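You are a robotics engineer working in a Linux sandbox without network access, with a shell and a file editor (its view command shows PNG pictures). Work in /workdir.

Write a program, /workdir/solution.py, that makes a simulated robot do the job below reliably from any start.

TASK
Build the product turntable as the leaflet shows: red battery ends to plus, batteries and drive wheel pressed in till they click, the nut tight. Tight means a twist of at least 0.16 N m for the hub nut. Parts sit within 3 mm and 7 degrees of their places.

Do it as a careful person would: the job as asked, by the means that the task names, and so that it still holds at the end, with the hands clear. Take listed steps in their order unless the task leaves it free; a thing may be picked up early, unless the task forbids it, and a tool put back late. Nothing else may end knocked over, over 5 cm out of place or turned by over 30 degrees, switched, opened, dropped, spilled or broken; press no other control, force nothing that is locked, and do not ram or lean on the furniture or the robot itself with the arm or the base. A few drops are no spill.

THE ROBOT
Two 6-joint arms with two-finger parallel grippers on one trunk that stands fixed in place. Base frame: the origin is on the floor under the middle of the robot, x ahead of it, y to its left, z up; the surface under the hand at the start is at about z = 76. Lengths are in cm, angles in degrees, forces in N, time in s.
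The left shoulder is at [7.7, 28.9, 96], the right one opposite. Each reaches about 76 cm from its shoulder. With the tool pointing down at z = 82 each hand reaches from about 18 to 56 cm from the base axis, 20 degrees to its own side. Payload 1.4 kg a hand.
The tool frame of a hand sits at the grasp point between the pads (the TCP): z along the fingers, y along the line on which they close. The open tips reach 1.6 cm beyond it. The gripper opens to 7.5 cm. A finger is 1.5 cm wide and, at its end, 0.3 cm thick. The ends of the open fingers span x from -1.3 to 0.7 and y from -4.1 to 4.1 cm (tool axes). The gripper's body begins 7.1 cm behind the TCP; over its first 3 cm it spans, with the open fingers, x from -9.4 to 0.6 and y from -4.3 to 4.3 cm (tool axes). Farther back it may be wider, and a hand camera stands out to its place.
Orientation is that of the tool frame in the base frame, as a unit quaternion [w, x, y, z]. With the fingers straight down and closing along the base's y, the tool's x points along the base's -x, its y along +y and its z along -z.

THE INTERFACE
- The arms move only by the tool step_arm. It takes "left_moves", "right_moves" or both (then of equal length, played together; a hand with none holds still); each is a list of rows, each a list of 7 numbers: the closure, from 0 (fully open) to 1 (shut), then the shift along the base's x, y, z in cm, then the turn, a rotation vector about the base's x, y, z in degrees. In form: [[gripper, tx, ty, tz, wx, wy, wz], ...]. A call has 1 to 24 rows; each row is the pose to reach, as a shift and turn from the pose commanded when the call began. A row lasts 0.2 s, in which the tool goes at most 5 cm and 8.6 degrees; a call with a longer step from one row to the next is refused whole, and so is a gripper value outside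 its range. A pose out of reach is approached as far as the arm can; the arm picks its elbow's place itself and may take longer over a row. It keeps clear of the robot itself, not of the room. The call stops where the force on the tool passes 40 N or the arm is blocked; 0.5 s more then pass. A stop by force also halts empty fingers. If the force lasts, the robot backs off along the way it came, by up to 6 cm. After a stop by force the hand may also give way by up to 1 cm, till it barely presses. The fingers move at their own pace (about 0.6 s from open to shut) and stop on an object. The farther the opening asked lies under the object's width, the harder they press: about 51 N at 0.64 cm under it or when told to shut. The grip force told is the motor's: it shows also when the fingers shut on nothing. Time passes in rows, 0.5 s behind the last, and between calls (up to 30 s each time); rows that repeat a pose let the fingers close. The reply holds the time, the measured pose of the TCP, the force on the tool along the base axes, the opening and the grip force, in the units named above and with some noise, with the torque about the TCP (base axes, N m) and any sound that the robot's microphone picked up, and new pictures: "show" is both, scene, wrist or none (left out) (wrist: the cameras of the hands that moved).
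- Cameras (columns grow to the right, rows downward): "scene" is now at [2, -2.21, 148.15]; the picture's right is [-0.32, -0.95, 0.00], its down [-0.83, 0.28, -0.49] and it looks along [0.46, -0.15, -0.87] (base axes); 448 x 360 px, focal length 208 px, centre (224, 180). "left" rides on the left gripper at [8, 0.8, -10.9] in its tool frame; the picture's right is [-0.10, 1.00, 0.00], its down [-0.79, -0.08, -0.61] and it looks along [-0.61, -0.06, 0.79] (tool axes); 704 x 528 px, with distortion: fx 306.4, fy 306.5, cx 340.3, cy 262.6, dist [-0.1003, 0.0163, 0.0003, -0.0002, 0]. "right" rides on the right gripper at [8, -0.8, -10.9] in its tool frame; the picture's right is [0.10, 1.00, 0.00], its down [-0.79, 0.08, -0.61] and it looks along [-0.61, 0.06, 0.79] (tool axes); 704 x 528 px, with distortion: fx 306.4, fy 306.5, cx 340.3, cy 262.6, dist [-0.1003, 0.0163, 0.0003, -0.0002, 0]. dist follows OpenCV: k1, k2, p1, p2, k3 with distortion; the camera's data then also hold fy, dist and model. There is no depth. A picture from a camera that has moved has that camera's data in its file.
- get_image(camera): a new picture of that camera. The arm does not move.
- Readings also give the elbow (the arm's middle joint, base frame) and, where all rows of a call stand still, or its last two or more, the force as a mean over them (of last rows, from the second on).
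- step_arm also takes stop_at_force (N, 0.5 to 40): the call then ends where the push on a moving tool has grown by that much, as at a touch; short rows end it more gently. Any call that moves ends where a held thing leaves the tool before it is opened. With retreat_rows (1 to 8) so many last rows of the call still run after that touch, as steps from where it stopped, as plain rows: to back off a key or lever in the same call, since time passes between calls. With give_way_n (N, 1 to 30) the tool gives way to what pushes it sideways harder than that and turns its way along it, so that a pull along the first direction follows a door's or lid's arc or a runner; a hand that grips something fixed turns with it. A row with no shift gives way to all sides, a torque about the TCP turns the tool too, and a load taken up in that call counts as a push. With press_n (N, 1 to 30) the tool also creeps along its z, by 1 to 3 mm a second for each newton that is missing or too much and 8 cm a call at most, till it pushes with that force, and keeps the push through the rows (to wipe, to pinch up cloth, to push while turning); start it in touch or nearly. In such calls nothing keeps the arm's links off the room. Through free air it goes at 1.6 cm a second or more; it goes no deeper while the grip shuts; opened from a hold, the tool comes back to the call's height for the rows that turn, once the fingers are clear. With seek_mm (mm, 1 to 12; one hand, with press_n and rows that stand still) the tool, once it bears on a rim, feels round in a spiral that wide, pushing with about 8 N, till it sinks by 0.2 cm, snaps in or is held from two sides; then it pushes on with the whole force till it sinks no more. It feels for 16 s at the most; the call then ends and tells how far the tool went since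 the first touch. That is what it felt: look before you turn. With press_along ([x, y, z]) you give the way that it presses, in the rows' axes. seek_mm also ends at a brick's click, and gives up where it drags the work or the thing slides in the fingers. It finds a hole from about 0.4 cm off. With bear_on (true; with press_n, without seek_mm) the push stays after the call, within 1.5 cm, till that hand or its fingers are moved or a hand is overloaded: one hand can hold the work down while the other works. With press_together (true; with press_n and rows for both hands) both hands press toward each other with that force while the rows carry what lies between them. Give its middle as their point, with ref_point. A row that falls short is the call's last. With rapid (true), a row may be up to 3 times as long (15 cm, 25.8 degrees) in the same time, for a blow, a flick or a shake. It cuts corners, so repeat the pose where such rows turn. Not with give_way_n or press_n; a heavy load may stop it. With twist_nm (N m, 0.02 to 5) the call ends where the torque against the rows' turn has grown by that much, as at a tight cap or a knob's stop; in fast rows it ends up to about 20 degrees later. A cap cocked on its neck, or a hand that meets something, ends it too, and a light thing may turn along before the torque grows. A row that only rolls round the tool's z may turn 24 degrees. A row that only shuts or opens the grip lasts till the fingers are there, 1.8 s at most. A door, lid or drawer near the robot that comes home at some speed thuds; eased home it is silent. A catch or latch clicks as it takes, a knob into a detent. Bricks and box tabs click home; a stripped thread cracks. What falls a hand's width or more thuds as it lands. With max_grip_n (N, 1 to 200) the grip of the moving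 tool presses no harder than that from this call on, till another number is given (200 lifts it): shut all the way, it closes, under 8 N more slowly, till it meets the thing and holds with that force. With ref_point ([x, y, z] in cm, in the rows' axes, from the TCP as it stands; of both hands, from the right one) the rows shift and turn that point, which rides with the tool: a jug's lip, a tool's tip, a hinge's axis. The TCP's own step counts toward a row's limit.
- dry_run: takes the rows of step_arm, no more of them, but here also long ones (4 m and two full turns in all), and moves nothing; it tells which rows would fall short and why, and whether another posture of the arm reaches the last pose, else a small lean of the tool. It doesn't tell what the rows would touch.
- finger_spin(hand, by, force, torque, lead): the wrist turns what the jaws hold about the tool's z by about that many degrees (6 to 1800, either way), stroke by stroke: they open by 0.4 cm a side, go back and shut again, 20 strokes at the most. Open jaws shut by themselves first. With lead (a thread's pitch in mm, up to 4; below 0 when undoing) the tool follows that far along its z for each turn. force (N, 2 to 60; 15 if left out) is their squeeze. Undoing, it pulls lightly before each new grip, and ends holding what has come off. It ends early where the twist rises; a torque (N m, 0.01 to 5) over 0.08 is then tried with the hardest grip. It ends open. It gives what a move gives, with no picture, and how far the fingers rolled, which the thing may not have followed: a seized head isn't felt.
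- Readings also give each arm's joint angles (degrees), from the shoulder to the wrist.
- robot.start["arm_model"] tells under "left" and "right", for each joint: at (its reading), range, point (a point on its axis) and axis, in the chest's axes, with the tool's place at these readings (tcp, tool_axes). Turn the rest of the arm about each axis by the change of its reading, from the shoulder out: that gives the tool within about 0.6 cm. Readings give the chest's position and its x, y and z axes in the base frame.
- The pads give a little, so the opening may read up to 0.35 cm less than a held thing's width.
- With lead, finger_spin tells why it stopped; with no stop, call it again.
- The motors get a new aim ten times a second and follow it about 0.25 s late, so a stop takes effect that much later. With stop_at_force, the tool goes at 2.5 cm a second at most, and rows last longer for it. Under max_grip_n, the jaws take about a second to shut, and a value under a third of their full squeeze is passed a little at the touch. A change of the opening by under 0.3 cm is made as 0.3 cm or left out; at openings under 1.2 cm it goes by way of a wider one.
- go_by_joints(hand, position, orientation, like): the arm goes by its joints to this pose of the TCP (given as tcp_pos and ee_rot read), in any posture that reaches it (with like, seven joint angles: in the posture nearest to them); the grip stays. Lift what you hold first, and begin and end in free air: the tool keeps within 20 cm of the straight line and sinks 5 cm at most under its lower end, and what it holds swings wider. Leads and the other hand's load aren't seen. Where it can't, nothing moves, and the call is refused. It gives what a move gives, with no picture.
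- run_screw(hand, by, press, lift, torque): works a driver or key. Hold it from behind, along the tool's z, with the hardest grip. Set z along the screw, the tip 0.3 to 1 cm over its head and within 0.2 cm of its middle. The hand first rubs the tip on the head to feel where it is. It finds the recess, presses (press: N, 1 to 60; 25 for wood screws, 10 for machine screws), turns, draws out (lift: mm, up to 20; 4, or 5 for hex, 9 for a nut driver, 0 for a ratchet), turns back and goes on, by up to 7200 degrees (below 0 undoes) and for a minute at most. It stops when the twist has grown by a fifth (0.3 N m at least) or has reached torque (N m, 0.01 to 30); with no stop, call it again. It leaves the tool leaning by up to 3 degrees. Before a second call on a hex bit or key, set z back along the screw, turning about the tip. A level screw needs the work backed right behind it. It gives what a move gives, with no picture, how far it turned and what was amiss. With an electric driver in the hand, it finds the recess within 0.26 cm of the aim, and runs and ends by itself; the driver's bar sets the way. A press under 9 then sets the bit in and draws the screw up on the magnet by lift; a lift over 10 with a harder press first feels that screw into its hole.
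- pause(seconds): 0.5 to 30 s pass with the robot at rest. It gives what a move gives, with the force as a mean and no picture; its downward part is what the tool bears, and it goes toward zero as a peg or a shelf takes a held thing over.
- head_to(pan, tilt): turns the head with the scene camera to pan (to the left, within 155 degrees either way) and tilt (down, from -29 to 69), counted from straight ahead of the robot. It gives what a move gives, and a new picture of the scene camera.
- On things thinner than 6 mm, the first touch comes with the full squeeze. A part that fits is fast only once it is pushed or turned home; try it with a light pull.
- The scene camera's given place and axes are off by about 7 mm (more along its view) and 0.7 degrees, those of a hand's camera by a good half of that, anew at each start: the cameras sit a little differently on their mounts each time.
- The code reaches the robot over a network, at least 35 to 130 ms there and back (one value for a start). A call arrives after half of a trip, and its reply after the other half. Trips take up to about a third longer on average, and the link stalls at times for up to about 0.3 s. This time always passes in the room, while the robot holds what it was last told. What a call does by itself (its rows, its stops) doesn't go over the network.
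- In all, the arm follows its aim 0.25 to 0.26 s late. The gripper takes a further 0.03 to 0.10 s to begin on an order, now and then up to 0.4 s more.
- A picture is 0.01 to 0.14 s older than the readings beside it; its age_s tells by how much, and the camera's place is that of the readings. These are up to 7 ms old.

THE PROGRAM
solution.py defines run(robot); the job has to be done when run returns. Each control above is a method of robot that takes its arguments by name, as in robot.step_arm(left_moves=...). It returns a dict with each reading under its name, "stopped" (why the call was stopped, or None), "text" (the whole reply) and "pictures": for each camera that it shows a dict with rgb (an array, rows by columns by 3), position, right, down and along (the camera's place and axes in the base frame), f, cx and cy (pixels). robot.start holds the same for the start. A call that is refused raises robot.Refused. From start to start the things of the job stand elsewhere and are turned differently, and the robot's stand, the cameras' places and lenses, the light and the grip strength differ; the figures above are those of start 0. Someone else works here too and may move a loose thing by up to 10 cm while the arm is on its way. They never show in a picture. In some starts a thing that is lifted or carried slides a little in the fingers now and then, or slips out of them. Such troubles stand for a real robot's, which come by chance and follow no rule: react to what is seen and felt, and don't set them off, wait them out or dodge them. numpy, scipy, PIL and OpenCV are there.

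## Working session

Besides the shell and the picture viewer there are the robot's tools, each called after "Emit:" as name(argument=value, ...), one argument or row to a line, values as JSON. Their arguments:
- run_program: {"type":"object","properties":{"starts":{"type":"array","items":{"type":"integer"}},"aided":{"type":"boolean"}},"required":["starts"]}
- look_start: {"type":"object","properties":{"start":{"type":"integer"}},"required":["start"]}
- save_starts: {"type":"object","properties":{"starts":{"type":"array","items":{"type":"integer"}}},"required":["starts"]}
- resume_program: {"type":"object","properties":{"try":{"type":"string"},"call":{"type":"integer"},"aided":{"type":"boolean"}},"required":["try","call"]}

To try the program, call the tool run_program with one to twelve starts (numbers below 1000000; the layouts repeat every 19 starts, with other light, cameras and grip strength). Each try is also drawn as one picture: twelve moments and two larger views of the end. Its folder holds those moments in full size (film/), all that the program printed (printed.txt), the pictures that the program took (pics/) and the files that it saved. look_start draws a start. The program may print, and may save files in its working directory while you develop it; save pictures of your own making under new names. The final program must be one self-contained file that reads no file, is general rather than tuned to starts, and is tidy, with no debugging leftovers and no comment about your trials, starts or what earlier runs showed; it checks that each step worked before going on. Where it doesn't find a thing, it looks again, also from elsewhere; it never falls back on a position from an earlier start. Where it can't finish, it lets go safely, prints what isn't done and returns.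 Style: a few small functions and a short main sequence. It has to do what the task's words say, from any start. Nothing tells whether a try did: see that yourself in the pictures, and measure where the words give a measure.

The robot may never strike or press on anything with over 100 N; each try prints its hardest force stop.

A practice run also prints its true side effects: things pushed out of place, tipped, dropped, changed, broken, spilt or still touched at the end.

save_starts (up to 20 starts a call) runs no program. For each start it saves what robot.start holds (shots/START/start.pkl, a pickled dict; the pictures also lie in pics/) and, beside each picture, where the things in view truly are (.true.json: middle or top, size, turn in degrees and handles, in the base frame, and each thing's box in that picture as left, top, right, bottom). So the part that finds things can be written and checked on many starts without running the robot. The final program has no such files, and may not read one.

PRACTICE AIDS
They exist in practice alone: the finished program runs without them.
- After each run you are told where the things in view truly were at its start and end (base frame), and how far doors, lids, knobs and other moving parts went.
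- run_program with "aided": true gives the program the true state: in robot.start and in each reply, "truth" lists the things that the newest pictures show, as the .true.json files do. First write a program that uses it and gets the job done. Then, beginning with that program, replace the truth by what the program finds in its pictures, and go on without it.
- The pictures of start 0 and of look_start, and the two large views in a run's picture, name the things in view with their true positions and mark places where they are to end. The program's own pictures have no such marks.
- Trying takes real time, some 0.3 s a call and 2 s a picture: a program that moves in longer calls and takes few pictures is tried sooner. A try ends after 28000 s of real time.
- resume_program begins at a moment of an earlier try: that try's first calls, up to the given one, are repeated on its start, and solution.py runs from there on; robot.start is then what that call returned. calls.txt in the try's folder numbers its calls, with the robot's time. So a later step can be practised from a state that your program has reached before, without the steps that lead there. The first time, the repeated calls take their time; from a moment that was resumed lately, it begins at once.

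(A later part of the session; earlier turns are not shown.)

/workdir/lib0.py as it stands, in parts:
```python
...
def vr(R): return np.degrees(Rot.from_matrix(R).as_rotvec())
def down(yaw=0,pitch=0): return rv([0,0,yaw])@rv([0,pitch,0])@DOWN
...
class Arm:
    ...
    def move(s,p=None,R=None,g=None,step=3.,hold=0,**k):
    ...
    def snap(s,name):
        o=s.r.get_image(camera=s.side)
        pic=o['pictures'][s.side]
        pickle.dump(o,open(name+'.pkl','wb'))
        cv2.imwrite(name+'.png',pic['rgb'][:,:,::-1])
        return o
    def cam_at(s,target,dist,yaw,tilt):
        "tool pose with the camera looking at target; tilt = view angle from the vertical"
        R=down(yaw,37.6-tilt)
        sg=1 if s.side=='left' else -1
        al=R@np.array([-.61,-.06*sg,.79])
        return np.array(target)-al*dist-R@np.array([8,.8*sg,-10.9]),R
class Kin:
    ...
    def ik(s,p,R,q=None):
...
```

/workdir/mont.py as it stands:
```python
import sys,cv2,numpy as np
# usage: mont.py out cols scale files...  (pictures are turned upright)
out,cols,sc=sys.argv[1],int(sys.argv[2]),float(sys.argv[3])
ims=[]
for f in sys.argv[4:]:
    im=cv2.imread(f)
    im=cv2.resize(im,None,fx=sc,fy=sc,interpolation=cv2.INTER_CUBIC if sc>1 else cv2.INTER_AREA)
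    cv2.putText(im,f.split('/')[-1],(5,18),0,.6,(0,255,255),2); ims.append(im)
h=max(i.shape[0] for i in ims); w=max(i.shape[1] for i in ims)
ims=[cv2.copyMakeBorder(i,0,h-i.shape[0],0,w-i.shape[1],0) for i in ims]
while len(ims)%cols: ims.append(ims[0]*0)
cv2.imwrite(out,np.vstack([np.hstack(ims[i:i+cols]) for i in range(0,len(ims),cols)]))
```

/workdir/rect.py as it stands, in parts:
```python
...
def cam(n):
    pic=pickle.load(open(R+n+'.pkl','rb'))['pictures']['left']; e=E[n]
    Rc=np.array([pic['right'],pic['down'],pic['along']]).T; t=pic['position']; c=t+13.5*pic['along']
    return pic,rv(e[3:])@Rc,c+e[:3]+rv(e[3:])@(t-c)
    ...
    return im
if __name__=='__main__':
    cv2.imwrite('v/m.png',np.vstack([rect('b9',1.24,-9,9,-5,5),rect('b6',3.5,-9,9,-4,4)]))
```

View /workdir/v/m.png

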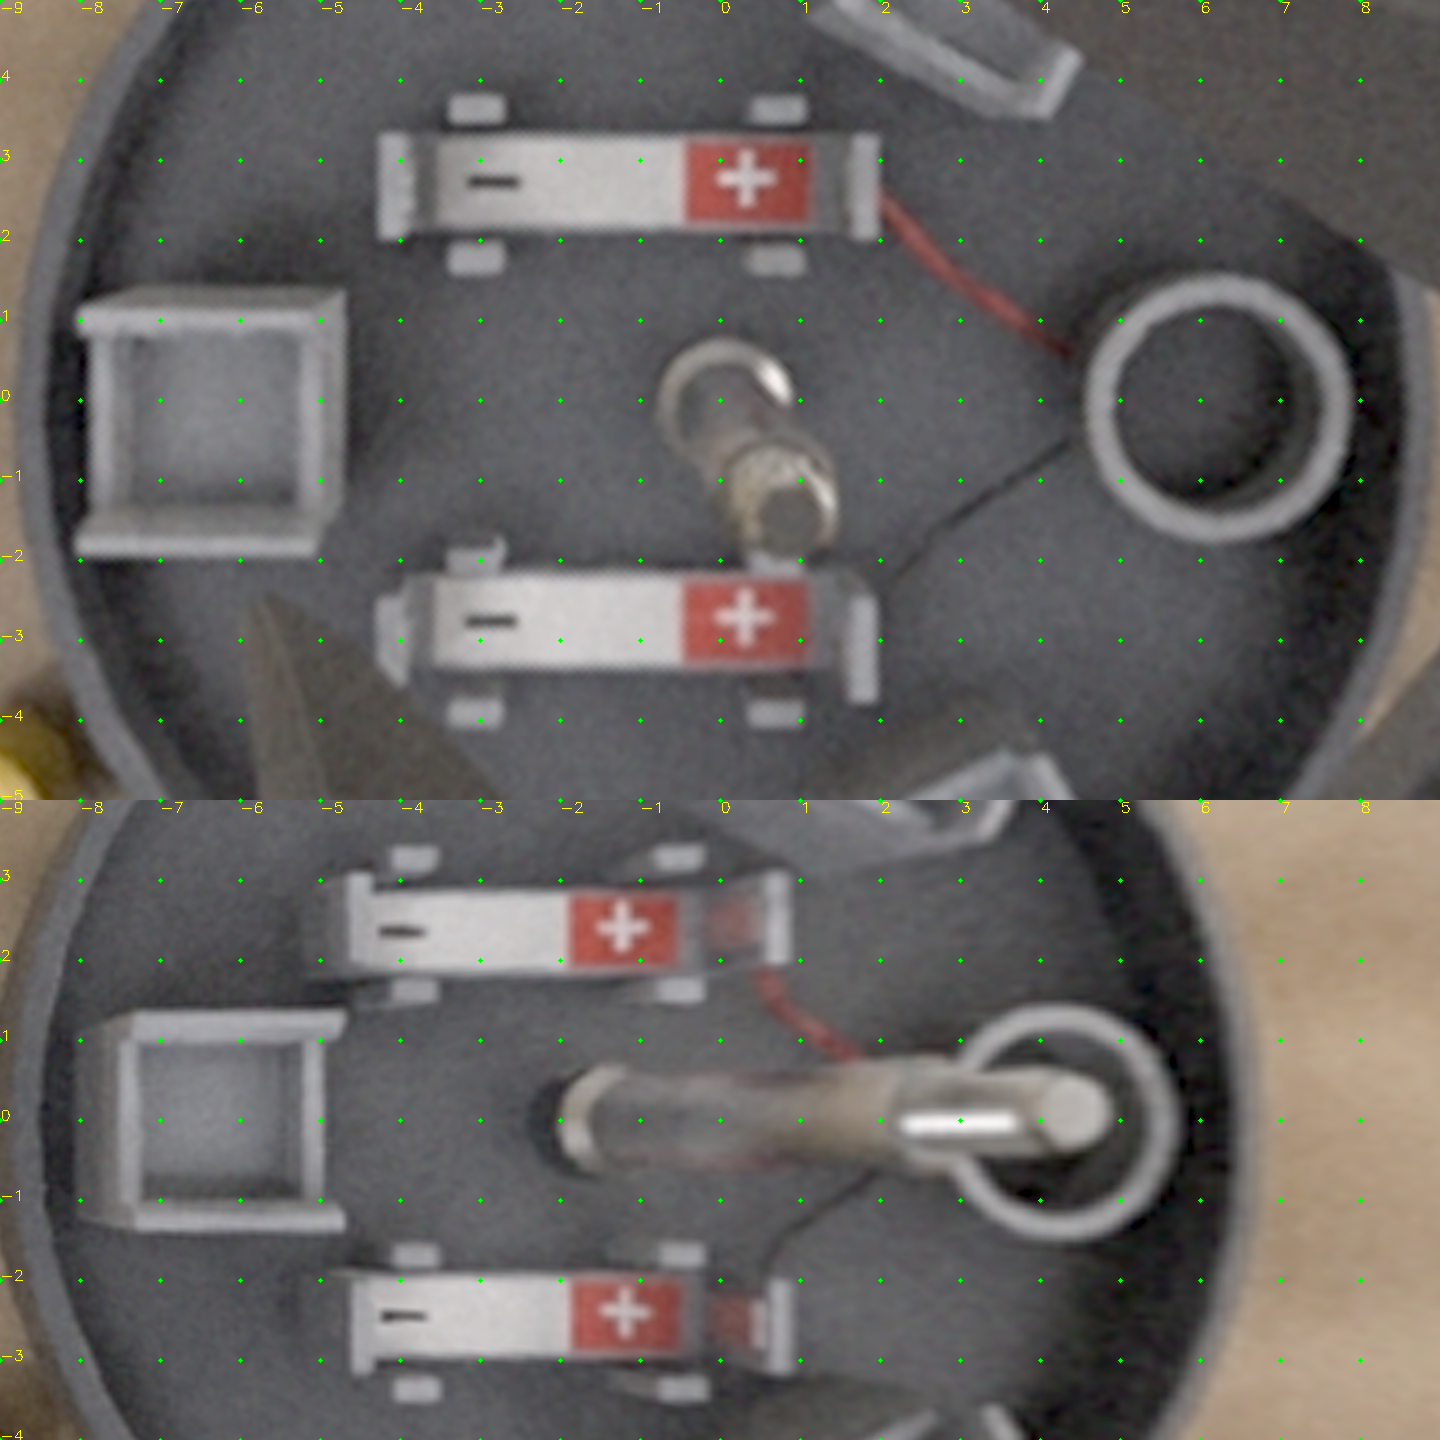

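```bash
mkdir -p /workdir/src && cd /workdir && cat > src/a_geom.py <<'E'
import cv2
import numpy as np
from numpy.linalg import inv, norm
from scipy.spatial.transform import Rotation

X, Y, Z = np.eye(3)


# ---------------------------------------------------------------- geometry

def unit(v):
    v = np.asarray(v, float)
    return v / (norm(v, axis=-1, keepdims=True) + 1e-12)


def rot(degrees):
    return cv2.Rodrigues(np.radians(np.asarray(degrees, float)))[0]


def rotvec(R):
    return np.degrees(Rotation.from_matrix(R[:3, :3]).as_rotvec())


def pose(p=(0, 0, 0), R=np.eye(3)):
    T = np.eye(4)
    T[:3, :3], T[:3, 3] = R, p
    return T


def apply(T, points):
    return np.asarray(points, float) @ T[:3, :3].T + T[:3, 3]


def moved(T, shift):
    return pose(T[:3, 3] + shift, T[:3, :3])


def nudged(T, step):
    """T shifted by step[:3] and turned by step[3:] in its own axes."""
    return T @ pose(step[:3], rot(step[3:]))


def gap(A, B):
    """The step that nudges A onto B."""
    D = inv(A) @ B
    return np.r_[D[:3, 3], rotvec(D)]


def angle(a, b):
    return np.degrees(np.arccos(np.clip(unit(a) @ unit(b), -1, 1)))


def swing(a, b):
    """The smallest rotation that takes direction a to direction b."""
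    axis = np.cross(a, b)
    if norm(axis) < 1e-9:
        axis = np.cross(a, [0.6, 0.64, 0.48])
    return rot(unit(axis) * angle(a, b))


def along(p, axis):
    """A pose at p whose z is the given axis."""
    return pose(p, swing(Z, unit(axis)))


def heading(degrees):
    return rot(Z * degrees)[:, 0]
E
cat > src/b_view.py <<'E'


# ---------------------------------------------------------------- pictures and edge fitting

LIGHT = np.array([0.33, 0.34, 0.33])
REDDER = np.array([0.7, -0.7, 0.0])
ANY = np.zeros(3)


class View:
    """One picture with its lens and the camera's pose T."""

    def __init__(self, picture):
        self.rgb = picture["rgb"]
        self.smooth = cv2.GaussianBlur(self.rgb.astype(np.float32), (0, 0), 0.6)
        axes = np.array([picture["right"], picture["down"], picture["along"]]).T
        self.T = pose(picture["position"], Rotation.from_matrix(axes).as_matrix())
        self.f = np.array([picture["f"], picture.get("fy", picture["f"])])
        self.centre = np.array([picture["cx"], picture["cy"]])
        self.k = picture.get("dist", (0.0, 0.0))
        self.hidden = np.zeros(self.rgb.shape[:2], np.uint8)

    def _bulge(self, xy):
        r2 = np.minimum((xy ** 2).sum(-1, keepdims=True), 4.0)
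        return 1 + self.k[0] * r2 + self.k[1] * r2 ** 2

    def pixels(self, in_camera):
        xy = in_camera[..., :2] / np.maximum(in_camera[..., 2:], 0.2)
        return xy * self._bulge(xy) * self.f + self.centre

    def project(self, points):
        return self.pixels(apply(inv(self.T), points))

    def rays(self, uv):
        xy = bent = (np.asarray(uv, float) - self.centre) / self.f
        for _ in range(8):
            xy = bent / self._bulge(xy)
        return unit(np.concatenate([xy, np.ones_like(xy[..., :1])], -1)) @ self.T[:3, :3].T

    def at_height(self, uv, z):
        ray, eye = self.rays(uv), self.T[:3, 3]
        return eye + ray * (z - eye[2]) / np.minimum(ray[..., 2:], -1e-3)

    def shows(self, uv, border=4):
        height, width = self.hidden.shape
        u, v = np.clip(np.rint(np.moveaxis(uv, -1, 0)), -1, 9999).astype(int)
        inside = (u >= border) & (u < width - border) & (v >= border) & (v < height - border)
        return inside & (self.hidden[v.clip(0, height - 1), u.clip(0, width - 1)] == 0)

    def sample(self, uv, image=None):
        image = self.smooth if image is None else image
        flat = np.asarray(uv, np.float32).reshape(-1, 2)
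        grid = np.resize(flat, (len(flat) // 512 + 1, 512, 2))
        values = cv2.remap(image, grid, None, cv2.INTER_LINEAR, borderMode=cv2.BORDER_REPLICATE)
        return values.reshape(-1, *image.shape[2:])[:len(flat)].reshape(*np.shape(uv)[:-1], *image.shape[2:])

    def hide(self, points, margin=3):
        hull = cv2.convexHull(np.rint(self.project(points).clip(-3000, 3000)).astype(np.int32))
        cv2.fillConvexPoly(self.hidden, hull, 1)
        cv2.polylines(self.hidden, [hull], True, 1, 2 * margin + 1)


def edge(points, tangent, inward, contrast):
    """Edge samples as rows of: point, tangent, way into the face, the face's colour against its outside."""
    return np.hstack(np.broadcast_arrays(np.atleast_2d(points), tangent, inward, contrast)).astype(float)


def line_edge(a, b, inward, contrast, step=0.2):
    a, b = np.asarray(a, float), np.asarray(b, float)
    count = max(1, round(norm(b - a) / step) - 1)
    return edge(np.linspace(a, b, count + 2)[1:-1], unit(b - a), inward, contrast)


def circle_edge(centre, radius, contrast, step=0.25):
    turn = np.linspace(0, 2 * np.pi, max(12, int(2 * np.pi * radius / step)), endpoint=False)
    out = np.c_[np.cos(turn), np.sin(turn), 0 * turn]
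    return edge(centre + radius * out, np.cross(Z, out), -out, contrast)


def rectangle_edge(x0, x1, y0, y1, z, contrast):
    return np.vstack([line_edge([x0, y0, z], [x1, y0, z], Y, contrast), line_edge([x0, y1, z], [x1, y1, z], -Y, contrast),
                      line_edge([x0, y0, z], [x0, y1, z], X, contrast), line_edge([x1, y0, z], [x1, y1, z], -X, contrast)])


def placed(T, edges):
    R = T[:3, :3].T
    return np.hstack([apply(T, edges[:, :3]), edges[:, 3:6] @ R, edges[:, 6:9] @ R, edges[:, 9:]])


def box(x0, x1, y0, y1, z0, z1, T=np.eye(4)):
    """A solid as (pose of its middle, half sizes, whether it is round about its z)."""
    low, high = np.array([x0, y0, z0]), np.array([x1, y1, z1])
    return T @ pose((low + high) / 2), abs(high - low) / 2, False


def drum(radius, z0, z1, T=np.eye(4)):
    return T @ pose(Z * (z0 + z1) / 2), np.array([radius, radius, (z1 - z0) / 2]), True


def solids_at(T, solids):
    return [(T @ S, half, is_round) for S, half, is_round in solids]


def occluded(points, eye, solids):
    """Which points the solids hide from the eye."""
    result = np.zeros(len(points), bool)
    for T, half, is_round in solids:
        start = (points - T[:3, 3]) @ T[:3, :3]
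        way = unit((eye - points) @ T[:3, :3]) + 1e-9
        ends = np.sort([(-half - start) / way, (half - start) / way], axis=0)
        near, far = ends[0].max(1), ends[1].min(1)
        if is_round:
            a, b = (way[:, :2] ** 2).sum(1), (way * start)[:, :2].sum(1)
            root = np.sqrt(np.maximum(b * b - a * ((start[:, :2] ** 2).sum(1) - half[0] ** 2), 0))
            near, far = np.maximum(near, (-b - root) / a), np.minimum(far, (-b + root) / a)
        result |= far > np.maximum(near, 0) + 0.1
    return result


def in_picture(view, T, edges):
    """Pixels of the edge samples, their inward normals, and which of them can be seen."""
    edges = placed(inv(view.T) @ T, edges)
    uv = view.pixels(edges[:, :3])
    tangent = unit(view.pixels(edges[:, :3] + 0.01 * edges[:, 3:6]) - uv)
    normal = tangent[:, ::-1] * [1, -1]
    normal *= np.sign(((view.pixels(edges[:, :3] + 0.01 * edges[:, 6:9]) - uv) * normal).sum(1))[:, None]
    return uv, normal, view.shows(uv) & (edges[:, 2] > 2)


def edge_response(view, uv, normal, contrast, offsets):
    """How strongly each sample's edge shows at each offset along its normal."""
    spots = uv[:, None] + np.r_[offsets[0] - 1, offsets[0] - 0.5, offsets, offsets[-1] + 0.5, offsets[-1] + 1][:, None] * normal[:, None]
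    side = (normal[:, ::-1] * [1, -1])[:, None]
    profile = sum(view.sample(spots + k * side) for k in (-1.2, 0, 1.2)) / 3
    rise = profile[:, 4:] - profile[:, :-4]
    return np.where(contrast.any(1)[:, None], (rise * contrast[:, None]).sum(2), norm(rise, axis=2) / 1.73)


def match_edges(view, T, edges, reach):
    """For the samples that show: their points, the pixels found, the normals and a weight."""
    uv, normal, seen = in_picture(view, T, edges)
    uv, normal, edges = uv[seen], normal[seen], edges[seen]
    offsets = np.arange(-reach, reach + 0.25, 0.5)
    response = edge_response(view, uv, normal, edges[:, 9:], offsets)
    before, here, after = response[:, :-2], response[:, 1:-1], response[:, 2:]
    peaks = np.where((here >= before) & (here > after) & (here > 3), here, 0)
    pick = np.arange(len(uv)), (np.sqrt(peaks) * np.exp(-0.5 * (offsets[1:-1] / reach) ** 2)).argmax(1)
    curve = np.minimum(before[pick] - 2 * here[pick] + after[pick], -1e-6)
    shift = offsets[1:-1][pick[1]] + np.clip(0.25 * (before[pick] - after[pick]) / curve, -0.5, 0.5)
    return edges[:, :3], uv + shift[:, None] * normal, normal, peaks[pick] / (peaks[pick] + 10)


def fit_pose(views, model, T, slack, reaches=(6, 4, 3, 2, 2), prior=None):
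    """Fit a model's edges to the pictures. slack: how far each part of the pose may leave the prior.
    Returns the pose and the share of the visible edge samples that lie on an edge of the picture."""
    prior, slack = T if prior is None else prior, np.asarray(slack, float)
    for reach in reaches:
        found = [(v, *match_edges(v, T, model(apply(inv(T), v.T[:3, 3])), reach)) for v in views]
        weight = np.concatenate([f[4] for f in found])
        if len(weight) < 8:
            return T, 0.0

        def misfit(T):
            return np.concatenate([((v.project(apply(T, p)) - uv) * n).sum(1) for v, p, uv, n, _ in found])

        for _ in range(3):
            error = misfit(T)
            J = np.array([misfit(nudged(T, s)) - error for s in np.eye(6) * 0.01]).T / 0.01
            w = weight / (1 + (error / (0.25 * reach)) ** 2)
            step = np.linalg.solve(J.T * w @ J + np.diag(slack ** -2), gap(T, prior) / slack ** 2 - J.T @ (w * error))
            T = nudged(T, step)
    return T, float(np.mean((abs(misfit(T)) < 0.9) & (weight > 0.3)))


def best_shift(view, T, edges, reach):
    """The shift of the whole outline in the picture that lays it best on the picture's edges, and its score."""
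    uv, normal, seen = in_picture(view, T, edges)
    keep = np.flatnonzero(seen)[::max(1, seen.sum() // 250)]
    if len(keep) < 8:
        return np.zeros(2), 0.0
    steps = np.arange(-reach, reach + 1, 2.0)
    shifts = np.stack(np.meshgrid(steps, steps), -1).reshape(-1, 1, 2)
    rise = view.sample(uv[keep] + shifts + 1.5 * normal[keep]) - view.sample(uv[keep] + shifts - 1.5 * normal[keep])
    contrast = edges[keep, 9:]
    response = np.where(contrast.any(1), (rise * contrast).sum(2), norm(rise, axis=2) / 1.73)
    score = (np.tanh(response / 25) * view.shows(uv[keep] + shifts)).mean(1)
    return shifts[score.argmax(), 0], score.max()


def slid(view, T, shift):
    """T turned about the camera so that it appears shifted by so many pixels."""
    eye, uv = view.T[:3, 3], view.project(T[:3, 3])
    return pose(eye, swing(view.rays(uv), view.rays(uv + shift))) @ pose(-eye) @ T
E
cat > fitbase.py <<'E'
import pickle,sys,glob
exec(open('src/a_geom.py').read()+open('src/b_view.py').read())
from scipy.optimize import least_squares
np.set_printoptions(suppress=True,precision=2,linewidth=150)
G=dict(Ro=8.5,Ri=8.1,hr=1.7,bx=-1.2,by=2.72,lz=1.24,ll=2.33,lw=.55,red=.75,redw=.5,e0=2.6,e1=2.9,ew=.62,ez=2.5,cx0=1.45,cx1=2.1,cy0=.73,cy1=1.03,cz=2.4,
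  mx=6.05,mi=1.3,mo=1.62,mz=1.6,pr=6.05,pl=1.3,pw=1.35,pi=1.05,pz=3.5,pe=1.0,pez=3.1,pfz=2.6)
def solids(g):
    s=[drum(.6,0,6.3),drum(.42,0,7.9)]
    for y in (g['by'],-g['by']):
        T=pose([g['bx'],y,0])
        for a in (1,-1):
            s.append(box(a*g['e0'],a*g['e1'],-g['ew'],g['ew'],0,g['ez'],T))
            for b in (1,-1): s.append(box(a*g['cx0'],a*g['cx1'],b*g['cy0'],b*g['cy1'],0,g['cz'],T))
    for t in (60,180,300):
        T=pose(heading(t)*g['pr'],rot(Z*t))
        s.append(box(-g['pl'],g['pl'],-g['pw'],g['pw'],0,g['pfz'],T))
        for a in (1,-1):
            s.append(box(-g['pl'],g['pl'],a*g['pi'],a*g['pw'],0,g['pz'],T))
            s.append(box(a*g['pe'],a*g['pl'],-g['pi'],g['pi'],0,g['pez'],T))
    return s
def le(a,b,inw,c,n):
    a,b=np.array(a,float),np.array(b,float); return edge(np.linspace(a,b,n+2)[1:-1],unit(b-a),inw,c)
def ce(c,r,con,n): return circle_edge(np.array(c),r,con,2*np.pi*r/(n+.5))
def re(x0,x1,y0,y1,z,c,nx,ny):
    return [le([x0,y0,z],[x1,y0,z],Y,c,nx),le([x0,y1,z],[x1,y1,z],-Y,c,nx),le([x0,y0,z],[x0,y1,z],X,c,ny),le([x1,y0,z],[x1,y1,z],-X,c,ny)]
def edges(g):
    E=[ce([0,0,g['hr']],g['Ro'],-LIGHT,150),ce([0,0,g['hr']],g['Ri'],-LIGHT,150),ce([g['mx'],0,g['mz']],g['mi'],-LIGHT,36),ce([g['mx'],0,g['mz']],g['mo'],LIGHT,40)]
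    for y in (g['by'],-g['by']):
        T=pose([g['bx'],y,0]); e=[]
        z=g['lz']
        for b in (1,-1):
            e+=[le([-g['ll'],b*g['lw'],z],[g['red'],b*g['lw'],z],-b*Y,LIGHT,14),le([g['ll'],b*g['redw'],z],[g['red'],b*g['redw'],z],-b*Y,REDDER,6)]
        e+=[le([-g['ll'],-g['lw'],z],[-g['ll'],g['lw'],z],X,LIGHT,4),le([g['red'],-g['lw'],z],[g['red'],g['lw'],z],X,REDDER,4),le([g['ll'],-g['lw'],z],[g['ll'],g['lw'],z],-X,REDDER,4)]
        for a in (1,-1):
            e+=re(*sorted([a*g['e0'],a*g['e1']]),-g['ew'],g['ew'],g['ez'],LIGHT,1,4)
            for b in (1,-1): e+=re(*sorted([a*g['cx0'],a*g['cx1']]),*sorted([b*g['cy0'],b*g['cy1']]),g['cz'],LIGHT,2,1)
        E.append(placed(T,np.vstack(e)))
    for t in (60,180,300):
        T=pose(heading(t)*g['pr'],rot(Z*t)); e=[]
        for a in (1,-1):
            e+=re(-g['pl'],g['pl'],*sorted([a*g['pi'],a*g['pw']]),g['pz'],LIGHT,10,1)
            e+=re(*sorted([a*g['pe'],a*g['pl']]),-g['pi'],g['pi'],g['pez'],LIGHT,1,7)[2:]
        E.append(placed(T,np.vstack(e)))
    return np.vstack(E)
def vis(g,eye):
    E=edges(g); ok=~occluded(E[:,:3],eye,solids(g))
    ok[:150]&=((eye-E[:150,:3])*E[:150,6:9]).sum(1)>0
    return ok
def draw(v,T,E,f=4,pad=15,gam=.6):
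    uv,n,seen=in_picture(v,T,E); uv=uv[seen]
    x0,y0=np.maximum(uv.min(0).astype(int)-pad,0); x1,y1=uv.max(0).astype(int)+pad
    im=cv2.resize((255*(v.rgb[y0:y1,x0:x1,::-1]/255.)**gam).astype(np.uint8),None,fx=f,fy=f,interpolation=cv2.INTER_CUBIC)
    for p in (uv-[x0,y0]+.5)*f: cv2.circle(im,(int(p[0]),int(p[1])),1,(0,255,0),-1)
    return im
def tile(ims,cols):
    h=max(i.shape[0] for i in ims); w=max(i.shape[1] for i in ims)
    ims=[cv2.copyMakeBorder(i,0,h-i.shape[0],0,w-i.shape[1],0) for i in ims]
    while len(ims)%cols: ims.append(ims[0]*0)
    return np.vstack([np.hstack(ims[i:i+cols]) for i in range(0,len(ims),cols)])
if __name__=='__main__':
    V=[];Ts=[]
    B=pose([34.5,2.7,76.8],rot(Z*-91))
    for f in sorted(glob.glob('runs/004_start16/b*[0-9].pkl')):
        v=View(pickle.load(open(f,'rb'))['pictures']['left'])
        cv2.fillPoly(v.hidden,[np.array([[262,217],[272,235],[272,400],[430,400],[418,205],[430,205],[590,370],[500,528],[220,528],[120,360]])],1)
        mod=lambda eye: edges(G)[vis(G,eye)]
        sh,sc=best_shift(v,B,mod(apply(inv(B),v.T[:3,3])),24)
        T,q=fit_pose([v],mod,slid(v,B,sh),[1,1,1,3,3,3])
        print(f[-7:],sh,round(sc,2),round(q,2),gap(B,T)); V.append(v); Ts.append(T)
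    keys=[k for k in G if k not in('Ro','pfz')]
    for it,reach in enumerate((3,3,2,2)):
        M=[]
        for v,T in zip(V,Ts):
            E=edges(G); ok=vis(G,apply(inv(T),v.T[:3,3])); idx=np.flatnonzero(ok); idx=idx[in_picture(v,T,E[idx])[2]]
            M.append((idx,*match_edges(v,T,E[idx],reach)[1:]))
        def res(x):
            g=dict(G,**dict(zip(keys,x))); E=edges(g); o=[]
            for i,(v,T,(idx,uv,n,w)) in enumerate(zip(V,Ts,M)):
                e=x[len(keys)+6*i:][:6]
                o.append(((v.project(apply(nudged(T,e),E[idx,:3]))-uv)*n).sum(1)*np.sqrt(w))
            return np.concatenate(o)
        x=np.r_[[G[k] for k in keys],np.zeros(6*len(V))]
        s=least_squares(res,x,loss='cauchy',f_scale=.4,max_nfev=12,diff_step=None)
        G.update(zip(keys,s.x)); Ts=[nudged(T,s.x[len(keys)+6*i:][:6]) for i,T in enumerate(Ts)]
        print(np.median(abs(s.fun)),{k:round(float(v),2) for k,v in G.items()})
    for v,T in zip(V,Ts):
        C=B@inv(T)@v.T; tcp=np.array([0,-1,13.5]); print(apply(C,tcp)-apply(v.T,tcp),rotvec(C[:3,:3]@v.T[:3,:3].T))
    pickle.dump((G,Ts),open('v/base.pkl','wb'))
    cv2.imwrite('v/m.png',tile([draw(V[i],Ts[i],edges(G)[vis(G,apply(inv(Ts[i]),V[i].T[:3,3]))]) for i in (12,9)],2))
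E
time python3 fitbase.py
```

```text
/b0.pkl [-2. -8.] 0.55 0.55 [ 0.17 -0.41 -0.31 -0.08 -1.91 -0.4 ]
/b1.pkl [ 2. -8.] 0.57 0.6 [-0.17 -0.6   0.04 -0.16 -2.67  0.44]
b10.pkl [ 2. -4.] 0.42 0.66 [-0.34 -0.22 -0.03 -1.54  0.05  1.96]
b11.pkl [-2. -8.] 0.53 0.5 [ 0.24 -0.41 -0.17  0.35 -2.65 -0.05]
b12.pkl [ 0. -8.] 0.56 0.59 [ 0.46 -0.35 -0.14  0.79 -2.19  0.46]
b13.pkl [ 0. -6.] 0.58 0.69 [ 0.32 -0.42  0.04 -1.96 -3.47  0.95]
b14.pkl [  0. -10.] 0.64 0.68 [ 0.62 -0.28  0.05 -0.45 -2.87  0.75]
/b3.pkl [-2. -8.] 0.47 0.65 [-0.36 -0.52  0.12 -2.08  0.88  1.34]
/b4.pkl [ 0. -4.] 0.46 0.64 [-0.21 -0.31 -0.06 -1.43  0.11  1.52]
/b5.pkl [ 0. -4.] 0.43 0.59 [-0.13 -0.18 -0.22 -0.79 -0.68  1.3 ]
/b6.pkl [ 2. -8.] 0.5 0.64 [-0.4   0.09 -0.39 -0.56 -0.52  1.34]
/b8.pkl [ 2. -8.] 0.55 0.63 [-0.37  0.48 -0.06  1.4   0.77  0.54]
/b9.pkl [ 0. -6.] 0.64 0.69 [-0.33  0.3   0.24  1.91  1.31  0.45]
0.2441805093845054 {'Ro': 8.5, 'Ri': 8.11, 'hr': 1.74, 'bx': -1.19, 'by': 2.72, 'lz': 1.15, 'll': 2.31, 'lw': 0.56, 'red': 0.74, 'redw': 0.51, 'e0': 2.61, 'e1': 2.94, 'ew': 0.61, 'ez': 2.28, 'cx0': 1.5, 'cx1': 2.13, 'cy0': 0.74, 'cy1': 1.06, 'cz': 1.87, 'mx': 6.01, 'mi': 1.27, 'mo': 1.6, 'mz': 1.63, 'pr': 6.05, 'pl': 1.32, 'pw': 1.38, 'pi': 1.12, 'pz': 3.3, 'pe': 1.06, 'pez': 2.85, 'pfz': 2.6}
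0.17617918975708602 {'Ro': 8.5, 'Ri': 8.12, 'hr': 2.81, 'bx': -1.19, 'by': 2.71, 'lz': 2.05, 'll': 2.3, 'lw': 0.56, 'red': 0.73, 'redw': 0.51, 'e0': 2.6, 'e1': 2.93, 'ew': 0.61, 'ez': 3.21, 'cx0': 1.5, 'cx1': 2.12, 'cy0': 0.75, 'cy1': 1.06, 'cz': 2.76, 'mx': 5.99, 'mi': 1.27, 'mo': 1.6, 'mz': 2.54, 'pr': 6.02, 'pl': 1.32, 'pw': 1.38, 'pi': 1.13, 'pz': 4.26, 'pe': 1.06, 'pez': 3.76, 'pfz': 2.6}
0.13782987652390105 {'Ro': 8.5, 'Ri': 8.11, 'hr': 9.06, 'bx': -1.19, 'by': 2.71, 'lz': 8.29, 'll': 2.3, 'lw': 0.56, 'red': 0.73, 'redw': 0.51, 'e0': 2.6, 'e1': 2.92, 'ew': 0.61, 'ez': 9.45, 'cx0': 1.5, 'cx1': 2.11, 'cy0': 0.75, 'cy1': 1.06, 'cz': 9.0, 'mx': 5.98, 'mi': 1.27, 'mo': 1.6, 'mz': 8.76, 'pr': 6.02, 'pl': 1.32, 'pw': 1.37, 'pi': 1.13, 'pz': 10.52, 'pe': 1.06, 'pez': 9.99, 'pfz': 2.6}
0.12980603534575458 {'Ro': 8.5, 'Ri': 8.11, 'hr': 5.91, 'bx': -1.19, 'by': 2.71, 'lz': 5.14, 'll': 2.3, 'lw': 0.56, 'red': 0.73, 'redw': 0.51, 'e0': 2.6, 'e1': 2.92, 'ew': 0.61, 'ez': 6.31, 'cx0': 1.49, 'cx1': 2.11, 'cy0': 0.75, 'cy1': 1.06, 'cz': 5.85, 'mx': 5.98, 'mi': 1.27, 'mo': 1.6, 'mz': 5.6, 'pr': 6.02, 'pl': 1.32, 'pw': 1.37, 'pi': 1.13, 'pz': 7.38, 'pe': 1.06, 'pez': 6.83, 'pfz': 2.6}
[ 0.42 -0.04  4.15] [ 0.7  -0.16  0.01]
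[ 0.44 -0.19  3.84] [ 0.07 -0.81 -0.89]
[ 0.17 -0.25  3.91] [ 0.1  -0.75 -1.34]
[0.45 0.05 4.03] [ 0.81 -0.13 -0.15]
[0.26 0.43 3.96] [ 0.4  -0.62 -1.06]
[0.15 0.29 3.84] [ 0.01 -1.22 -1.15]
[0.13 0.52 3.87] [ 0.41 -0.69 -0.94]
[ 0.41 -0.24  3.77] [-0.37 -0.63 -0.77]
[ 0.28 -0.14  3.93] [-0.02 -0.51 -0.92]
[ 0.17 -0.08  4.08] [ 0.27 -0.69 -1.  ]
[-0.05 -0.49  4.06] [-0.15 -0.45 -1.32]
[-0.31 -0.39  4.04] [-0.08  0.15 -1.4 ]
[-0.15 -0.32  3.68] [ 0.15  0.51 -0.88]
real	0m31.334s
user	0m38.175s
sys	0m0.471s
```

View /workdir/v/m.png

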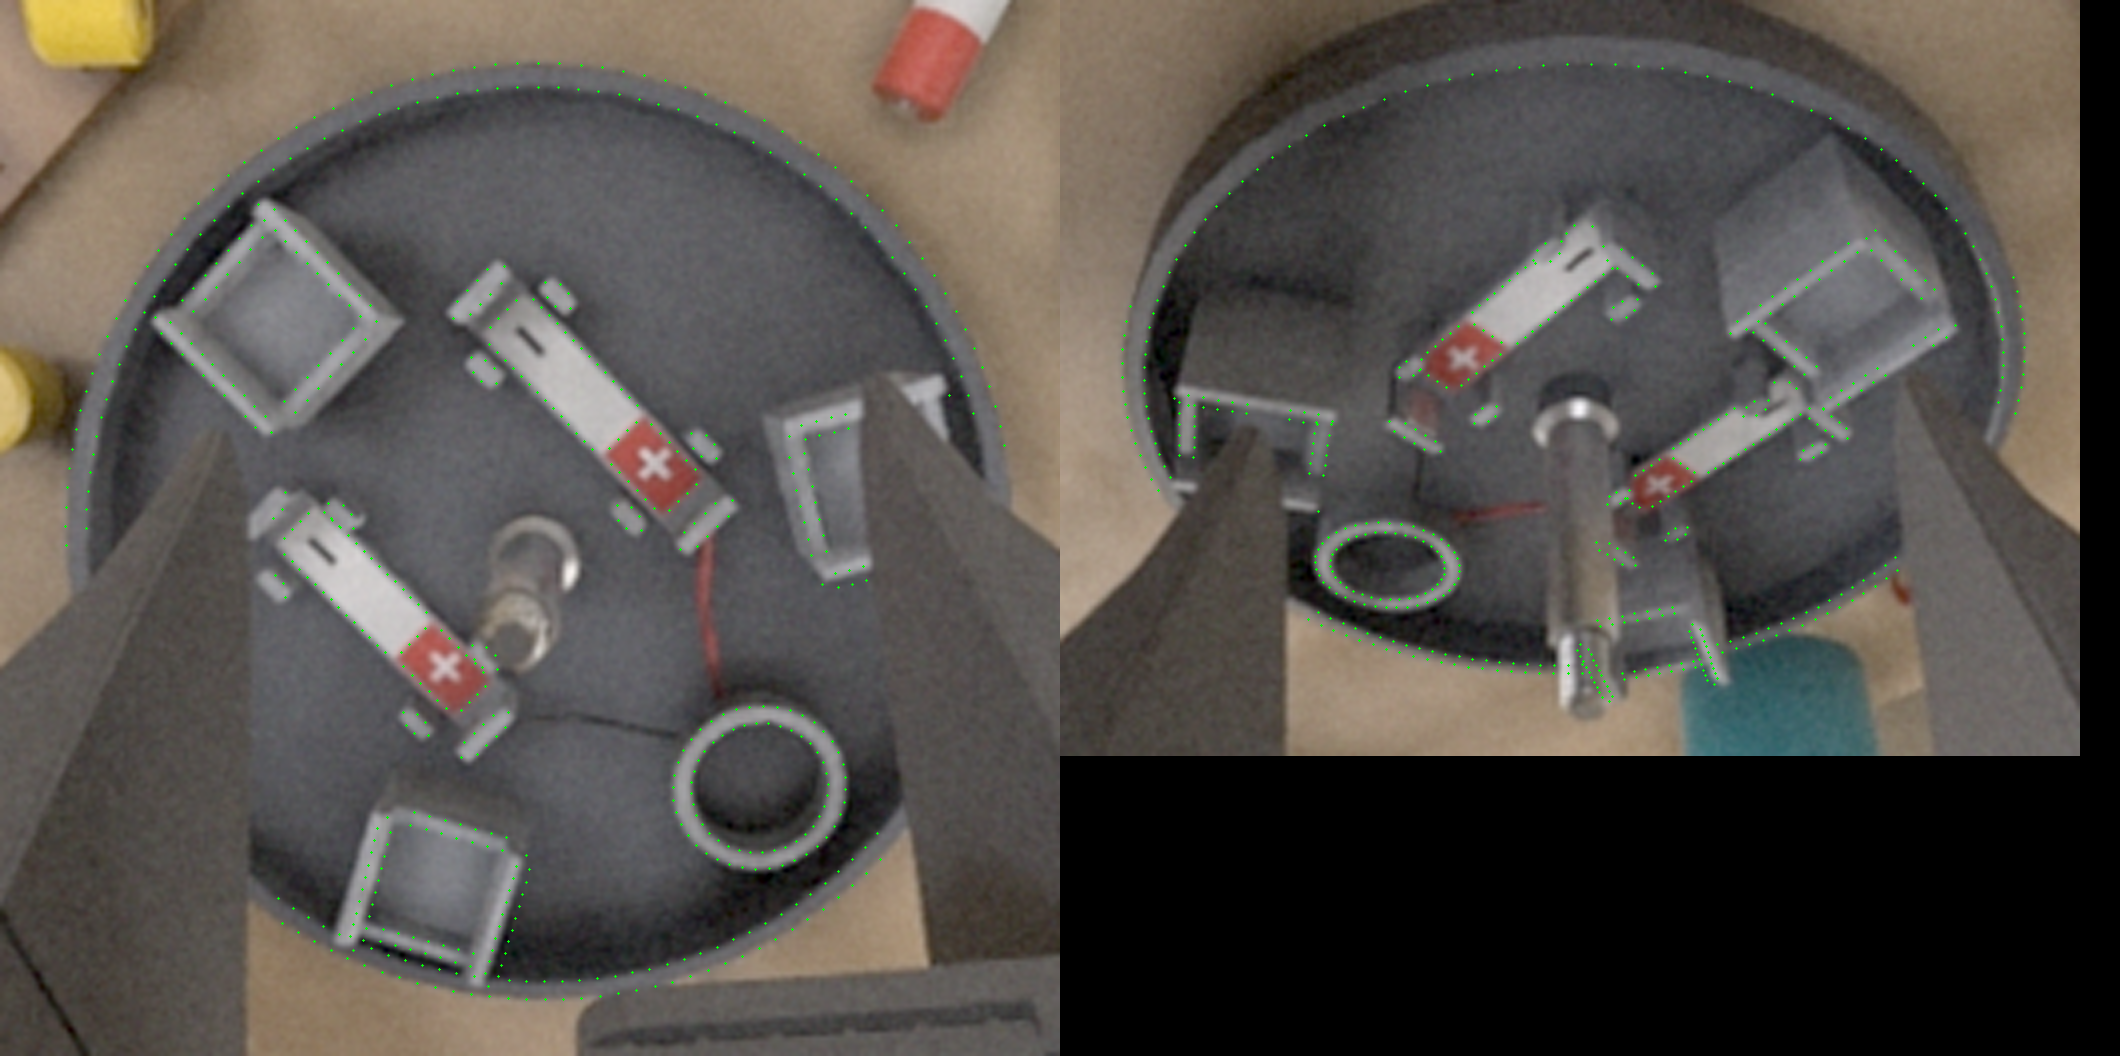

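```bash
cd /workdir && python3 - <<'E'
s=open('fitbase.py').read()
import re
s=re.sub(r"G=dict\(.*?pfz=2.6\)","G=dict(Ro=8.5,Ri=8.11,hr=2.0,bx=-1.19,by=2.71,lz=1.23,ll=2.3,lw=.56,red=.73,redw=.51,e0=2.6,e1=2.92,ew=.61,ez=2.4,cx0=1.5,cx1=2.11,cy0=.75,cy1=1.06,cz=1.94,mx=5.98,mi=1.27,mo=1.6,mz=1.69,pr=6.02,pl=1.32,pw=1.37,pi=1.13,pz=3.47,pe=1.06,pez=2.92,pfz=2.5,pa=62.,pb=62.,pr2=6.02,st=7.9,sr=.3)",s,flags=re.S)
s=s.replace("for t in (60,180,300):\n        T=pose(heading(t)*g['pr'],rot(Z*t))","for t,t2,pr in ((g['pa'],g['pb'],g['pr2']),(180,180,g['pr']),(-g['pa'],-g['pb'],g['pr2'])):\n        T=pose(heading(t)*pr,rot(Z*t2))")
s=s.replace("not in('Ro','pfz')","not in('Ro','pfz','hr')")
s=s.replace("    return np.vstack(E)","    E.append(ce([0,0,g['st']],g['sr'],ANY,12))\n    return np.vstack(E)").replace("drum(.42,0,7.9)","drum(.42,0,7.7)")
open('fitbase.py','w').write(s)
E
python3 fitbase.py | tail -15
cat > ex.py <<'E'
def run(robot):
    L,Rr=Arm(robot,'left'),Arm(robot,'right')
    KK={'left':Kin(robot.start,'left'),'right':Kin(robot.start,'right')}
    def go(A,p,R,name,**k):
        q,m=KK[A.side].ik(np.array(p,float),R,[0,20,80,50,90,0])
        if m<3: print(name,'unreachable',m); return
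        o=A.move(p,R,hold=2,**k)
        print(name,np.round(p,1),A.p,np.round(vr(A.R@R.T),1),A.F,A.w)
        o2=A.snap(name); pickle.dump(o,open(name+'_r.pkl','wb'))
    Rr.move([25,-35,99])
    for nm,c in (('mot',[50.9,24.5,78.4]),('nut',[42.7,26.7,77.5]),('whl',[35.4,25.8,77.3]),('bat',[22.4,28.2,77.5]),('rol',[48.4,19.2,77.8])):
        for i,(yaw,tilt) in enumerate([(0,37),(0,65),(-70,37),(70,37)]):
            p,R=L.cam_at(c,15.5,yaw,tilt); p[2]=max(p[2],81)
            if nm=='rol' and i>0: continue
            L.move([*L.cp[:2],85]); L.move([*p[:2],85],R)
            go(L,p,R,f'{nm}{i}')
    L.move([*L.cp[:2],90])
    for i,g in enumerate((0,.25,.5,.75,1)):
        L.move([45,14,97],down(0,-40),g=g,hold=4); go(L,[45,14,97],down(0,-40),f'fl{i}')
    L.move([28,-3,90],down(-90,0),g=0.5)
    for i,(yaw,tilt,d) in enumerate([(90,60,20),(90,80,20),(40,70,20),(0,75,20),(0,50,20)]):
        p,R=Rr.cam_at([28,-3,90],d,yaw,tilt)
        go(Rr,p,R,f'side{i}')
    pickle.dump(L.last,open('sideL.pkl','wb'))
E
cat lib0.py ex.py > solution.py
```

```text
0.12816561250119524 {'Ro': 8.5, 'Ri': 8.11, 'hr': 2.0, 'bx': -1.2, 'by': 2.71, 'lz': 1.25, 'll': 2.3, 'lw': 0.56, 'red': 0.72, 'redw': 0.51, 'e0': 2.59, 'e1': 2.92, 'ew': 0.61, 'ez': 2.41, 'cx0': 1.49, 'cx1': 2.11, 'cy0': 0.75, 'cy1': 1.06, 'cz': 1.96, 'mx': 5.98, 'mi': 1.27, 'mo': 1.61, 'mz': 1.69, 'pr': 6.01, 'pl': 1.32, 'pw': 1.37, 'pi': 1.11, 'pz': 3.52, 'pe': 1.05, 'pez': 2.93, 'pfz': 2.5, 'pa': 61.86, 'pb': 61.91, 'pr2': 6.02, 'st': 7.96, 'sr': 0.3}
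0.12713757300492703 {'Ro': 8.5, 'Ri': 8.11, 'hr': 2.0, 'bx': -1.2, 'by': 2.71, 'lz': 1.25, 'll': 2.3, 'lw': 0.56, 'red': 0.72, 'redw': 0.51, 'e0': 2.59, 'e1': 2.92, 'ew': 0.61, 'ez': 2.41, 'cx0': 1.49, 'cx1': 2.11, 'cy0': 0.75, 'cy1': 1.06, 'cz': 1.96, 'mx': 5.98, 'mi': 1.27, 'mo': 1.6, 'mz': 1.69, 'pr': 6.01, 'pl': 1.32, 'pw': 1.37, 'pi': 1.11, 'pz': 3.52, 'pe': 1.05, 'pez': 2.93, 'pfz': 2.5, 'pa': 61.86, 'pb': 61.9, 'pr2': 6.02, 'st': 7.96, 'sr': 0.3}
[0.41 0.14 0.1 ] [ 0.33 -0.68 -1.01]
[ 0.44 -0.07 -0.07] [-0.37 -0.84 -1.27]
[ 0.19 -0.26  0.05] [ 0.22 -0.56 -1.32]
[0.42 0.23 0.03] [ 0.29 -0.59 -1.08]
[0.28 0.42 0.06] [ 0.53 -0.48 -1.07]
[ 0.16  0.31 -0.06] [-0.09 -1.15 -1.2 ]
[ 0.14  0.54 -0.02] [ 0.3  -0.57 -0.96]
[ 0.44 -0.23 -0.13] [-0.4  -0.53 -0.82]
[ 0.3  -0.15  0.05] [ 0.06 -0.36 -0.91]
[ 0.18 -0.08  0.23] [ 0.43 -0.53 -1.01]
[-0.03 -0.49  0.15] [-0.13 -0.31 -1.29]
[-0.33 -0.39  0.16] [-0.02  0.   -1.35]
[-0.17 -0.31 -0.22] [ 0.07  0.43 -0.84]
```

Emit:
run_program(
  starts=[16],
)

```text
start 16: the program ran to its end; ended at 122 s after 96 calls; force stops 0; side effects: none; picture: runs/005_start16/film.png
truly, at the start (base frame, cm): turntable base middle [34.5, 2.7, 80.7], turned -91.0 degrees; roller middle [48.4, 19.2, 77.8], turned -179.0 degrees; roller middle [29.5, 12.0, 77.7], turned -93.0 degrees; roller middle [36.1, 15.0, 78.5], turned 136.0 degrees; motor middle [50.9, 24.5, 78.4], turned -101.0 degrees; platter middle [39.5, -24.4, 78.2], turned 114.0 degrees; plinth middle [47.2, -2.4, 78.9], turned -179.0 degrees; battery middle [47.1, 4.4, 77.5], turned -163.0 degrees; battery middle [22.4, 28.2, 77.5], turned -170.0 degrees; drive wheel middle [35.4, 25.8, 77.3], turned -91.0 degrees; hub nut middle [42.7, 26.7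, 77.5], turned -174.0 degrees; birch work board middle [36.5, 0.4, 76.4], turned -91.0 degrees; ribbed parts board middle [35.8, 17.7, 77.2], turned -91.0 degrees; demonstration ear block middle [51.5, 53.4, 78.1], turned -90.0 degrees; turntable leaflet middle [69.2, 16.1, 89.3], turned -79.0 degrees
truly, at the end (base frame, cm): turntable base middle [34.5, 2.7, 80.7], turned -91.0 degrees; roller middle [48.4, 19.2, 77.8], turned -179.0 degrees; roller middle [29.5, 12.0, 77.7], turned -93.0 degrees; roller middle [36.1, 15.0, 78.5], turned 136.0 degrees; motor middle [50.9, 24.5, 78.4], turned -101.0 degrees; platter middle [39.5, -24.4, 78.2], turned 114.0 degrees; plinth middle [47.2, -2.4, 78.9], turned -179.0 degrees; battery middle [47.1, 4.4, 77.5], turned -163.0 degrees; battery middle [22.4, 28.2, 77.5], turned -170.0 degrees; drive wheel middle [35.4, 25.8, 77.3], turned -91.0 degrees; hub nut middle [42.7, 26.7, 77.5], turned -174.0 degrees; birch work board middle [36.5, 0.4, 76.4], turned -91.0 degrees; ribbed parts board middle [35.8, 17.7, 77.2], turned -91.0 degrees
mot0 [49.5 24.6 81. ] [49.63 24.68 81.84] [-0.6 -0.5  0. ] [-1.1  0.2  1.3] 7.5
mot1 [49.  24.6 81. ] [49.05 24.55 81.74] [-0.4 -0.5 -0.3] [1.1 0.3 1.2] 7.5
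mot2 [50.5 25.9 81. ] [50.49 25.93 81.62] [-0.7 -0.6  0.6] [0.8 0.1 1.6] 7.5
mot3 [50.3 23.2 81. ] [50.5  23.07 81.93] [ 0.4 -1.  -0.8] [1.2 0.1 1.7] 7.5
nut0 [41.3 26.8 81. ] [41.49 26.95 81.68] [-0.1 -0.4  0.5] [0.4 0.4 0.7] 7.5
nut1 [40.8 26.8 81. ] [40.9  26.77 81.5 ] [-0.4 -0.3 -0.1] [-0.1  0.3  1.7] 7.5
nut2 [42.3 28.1 81. ] [42.53 28.03 81.4 ] [-0.7 -0.4  0.6] [0.5 0.1 0.4] 7.5
nut3 [42.1 25.4 81. ] [42.32 25.39 81.58] [ 0.3 -0.7 -0.4] [ 0.  -0.1  0.8] 7.5
whl0 [34.  25.9 81. ] [33.94 25.98 81.4 ] [-0.3 -0.4  0.7] [ 0.2 -0.1  1.3] 7.5
whl1 [33.5 25.9 81. ] [33.32 25.91 81.34] [-0.5 -0.3 -0.2] [ 0.5 -0.6  1.4] 7.5
whl2 [35.  27.2 81. ] [35.11 27.14 81.34] [-0.8 -0.1  0.6] [-0.8  0.3  1.6] 7.5
whl3 [34.8 24.5 81. ] [34.82 24.49 81.32] [ 0.3 -0.4 -0.3] [ 0.2 -0.2  1.5] 7.5
bat0 [21.  28.3 81. ] [22.53 27.99 84.45] [-0.2 -0.1  8.1] [0.4 0.4 1.6] 7.5
bat1 [20.5 28.3 81. ] [22.36 27.95 88.05] [-2.3 24.8  7.6] [2.3 1.1 1.1] 7.5
bat2 [22.  29.6 81. ] [23.89 29.06 88.25] [22.9  6.7  8.3] [ 0.6 -0.3  1.2] 7.5
bat3 [21.8 26.9 81. ] [23.54 26.66 88.38] [-21.8   9.7   7. ] [-0.2  0.   0.7] 7.5
rol0 [47.  19.3 81. ] [38.02 22.13 88.49] [-5.6 23.8 38. ] [ 0.2 -0.2  1.8] 7.5
fl0 [45 14 97] [35.65 16.97 99.08] [-28.2  25.   25.2] [2.8 0.2 1. ] 7.5
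fl1 [45 14 97] [35.68 16.97 99.05] [-28.3  24.9  25.1] [2.6 0.1 0.8] 5.6
fl2 [45 14 97] [35.66 16.97 99.1 ] [-28.1  24.6  25.2] [1.6 1.  0.6] 3.8
fl3 [45 14 97] [35.66 16.98 99.09] [-28.1  24.6  25.2] [1.2 0.  0.9] 1.9
fl4 [45 14 97] [35.66 16.98 99.09] [-28.1  24.6  25.2] [ 0.6 -0.7 -0.1] 0.0
side0 [28.4 -8.8 92.9] [ 26.83 -21.29  95.85] [ -7.9   8.2 -42.2] [-0.4  0.4  1.5] 7.5
side1 [28.4 -9.4 90.8] [ 26.72 -21.71  93.76] [ -8.1  21.9 -36. ] [ 0.9  0.1 -0.1] 7.5
side2 [23.5 -7.3 91.9] [ 22.31 -19.37  94.89] [  7.9  15.5 -38.5] [3.  0.  2.4] 7.5
side3 [21.7 -3.4 91.3] [ 20.05 -15.67  93.96] [ 19.    7.9 -37.5] [ 0.2  0.  -0.4] 7.5
side4 [22.8 -3.4 93.9] [ 20.81 -15.73  95.37] [  5.8  -3.6 -41.6] [-2.  -0.6 -2.4] 7.5
```

```bash
cd /workdir && grep -h "reach" -r runs/005_start16/printed.txt; python3 -c "
import pickle,cv2,numpy as np
R='runs/005_start16/'
for n in ('bat0','side0'): print([l for l in pickle.load(open(R+n+'_r.pkl','rb'))['text'].split('\n') if 'reach' in l or 'clear' in l])
rows=[]
for nm in ('mot','nut','whl'):
    r=[]
    for i in range(4):
        im=cv2.imread(R+f'{nm}{i}.png')[165:285,290:400][::-1,::-1]
        r.append(cv2.resize((255*(im/255.)**.8).astype(np.uint8),None,fx=4,fy=4,interpolation=cv2.INTER_CUBIC))
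    rows.append(np.hstack(r))
cv2.imwrite('v/m.png',np.vstack(rows))
"; R=runs/005_start16; python3 mont.py v/m2.png 3 0.8 $R/fl{0,2,4}.png $R/side{0,1,2}.png
```

```text
["left hand out of reach, approached as far as the arm can: row 1 (row 1: the arm would meet the robot's body; short by 1.1 cm and 0.0 degrees)"]
['right hand out of reach, approached as far as the arm can: row 7 (row 7: the arm would meet the other arm; short by 1.4 cm and 5.0 degrees)']
```

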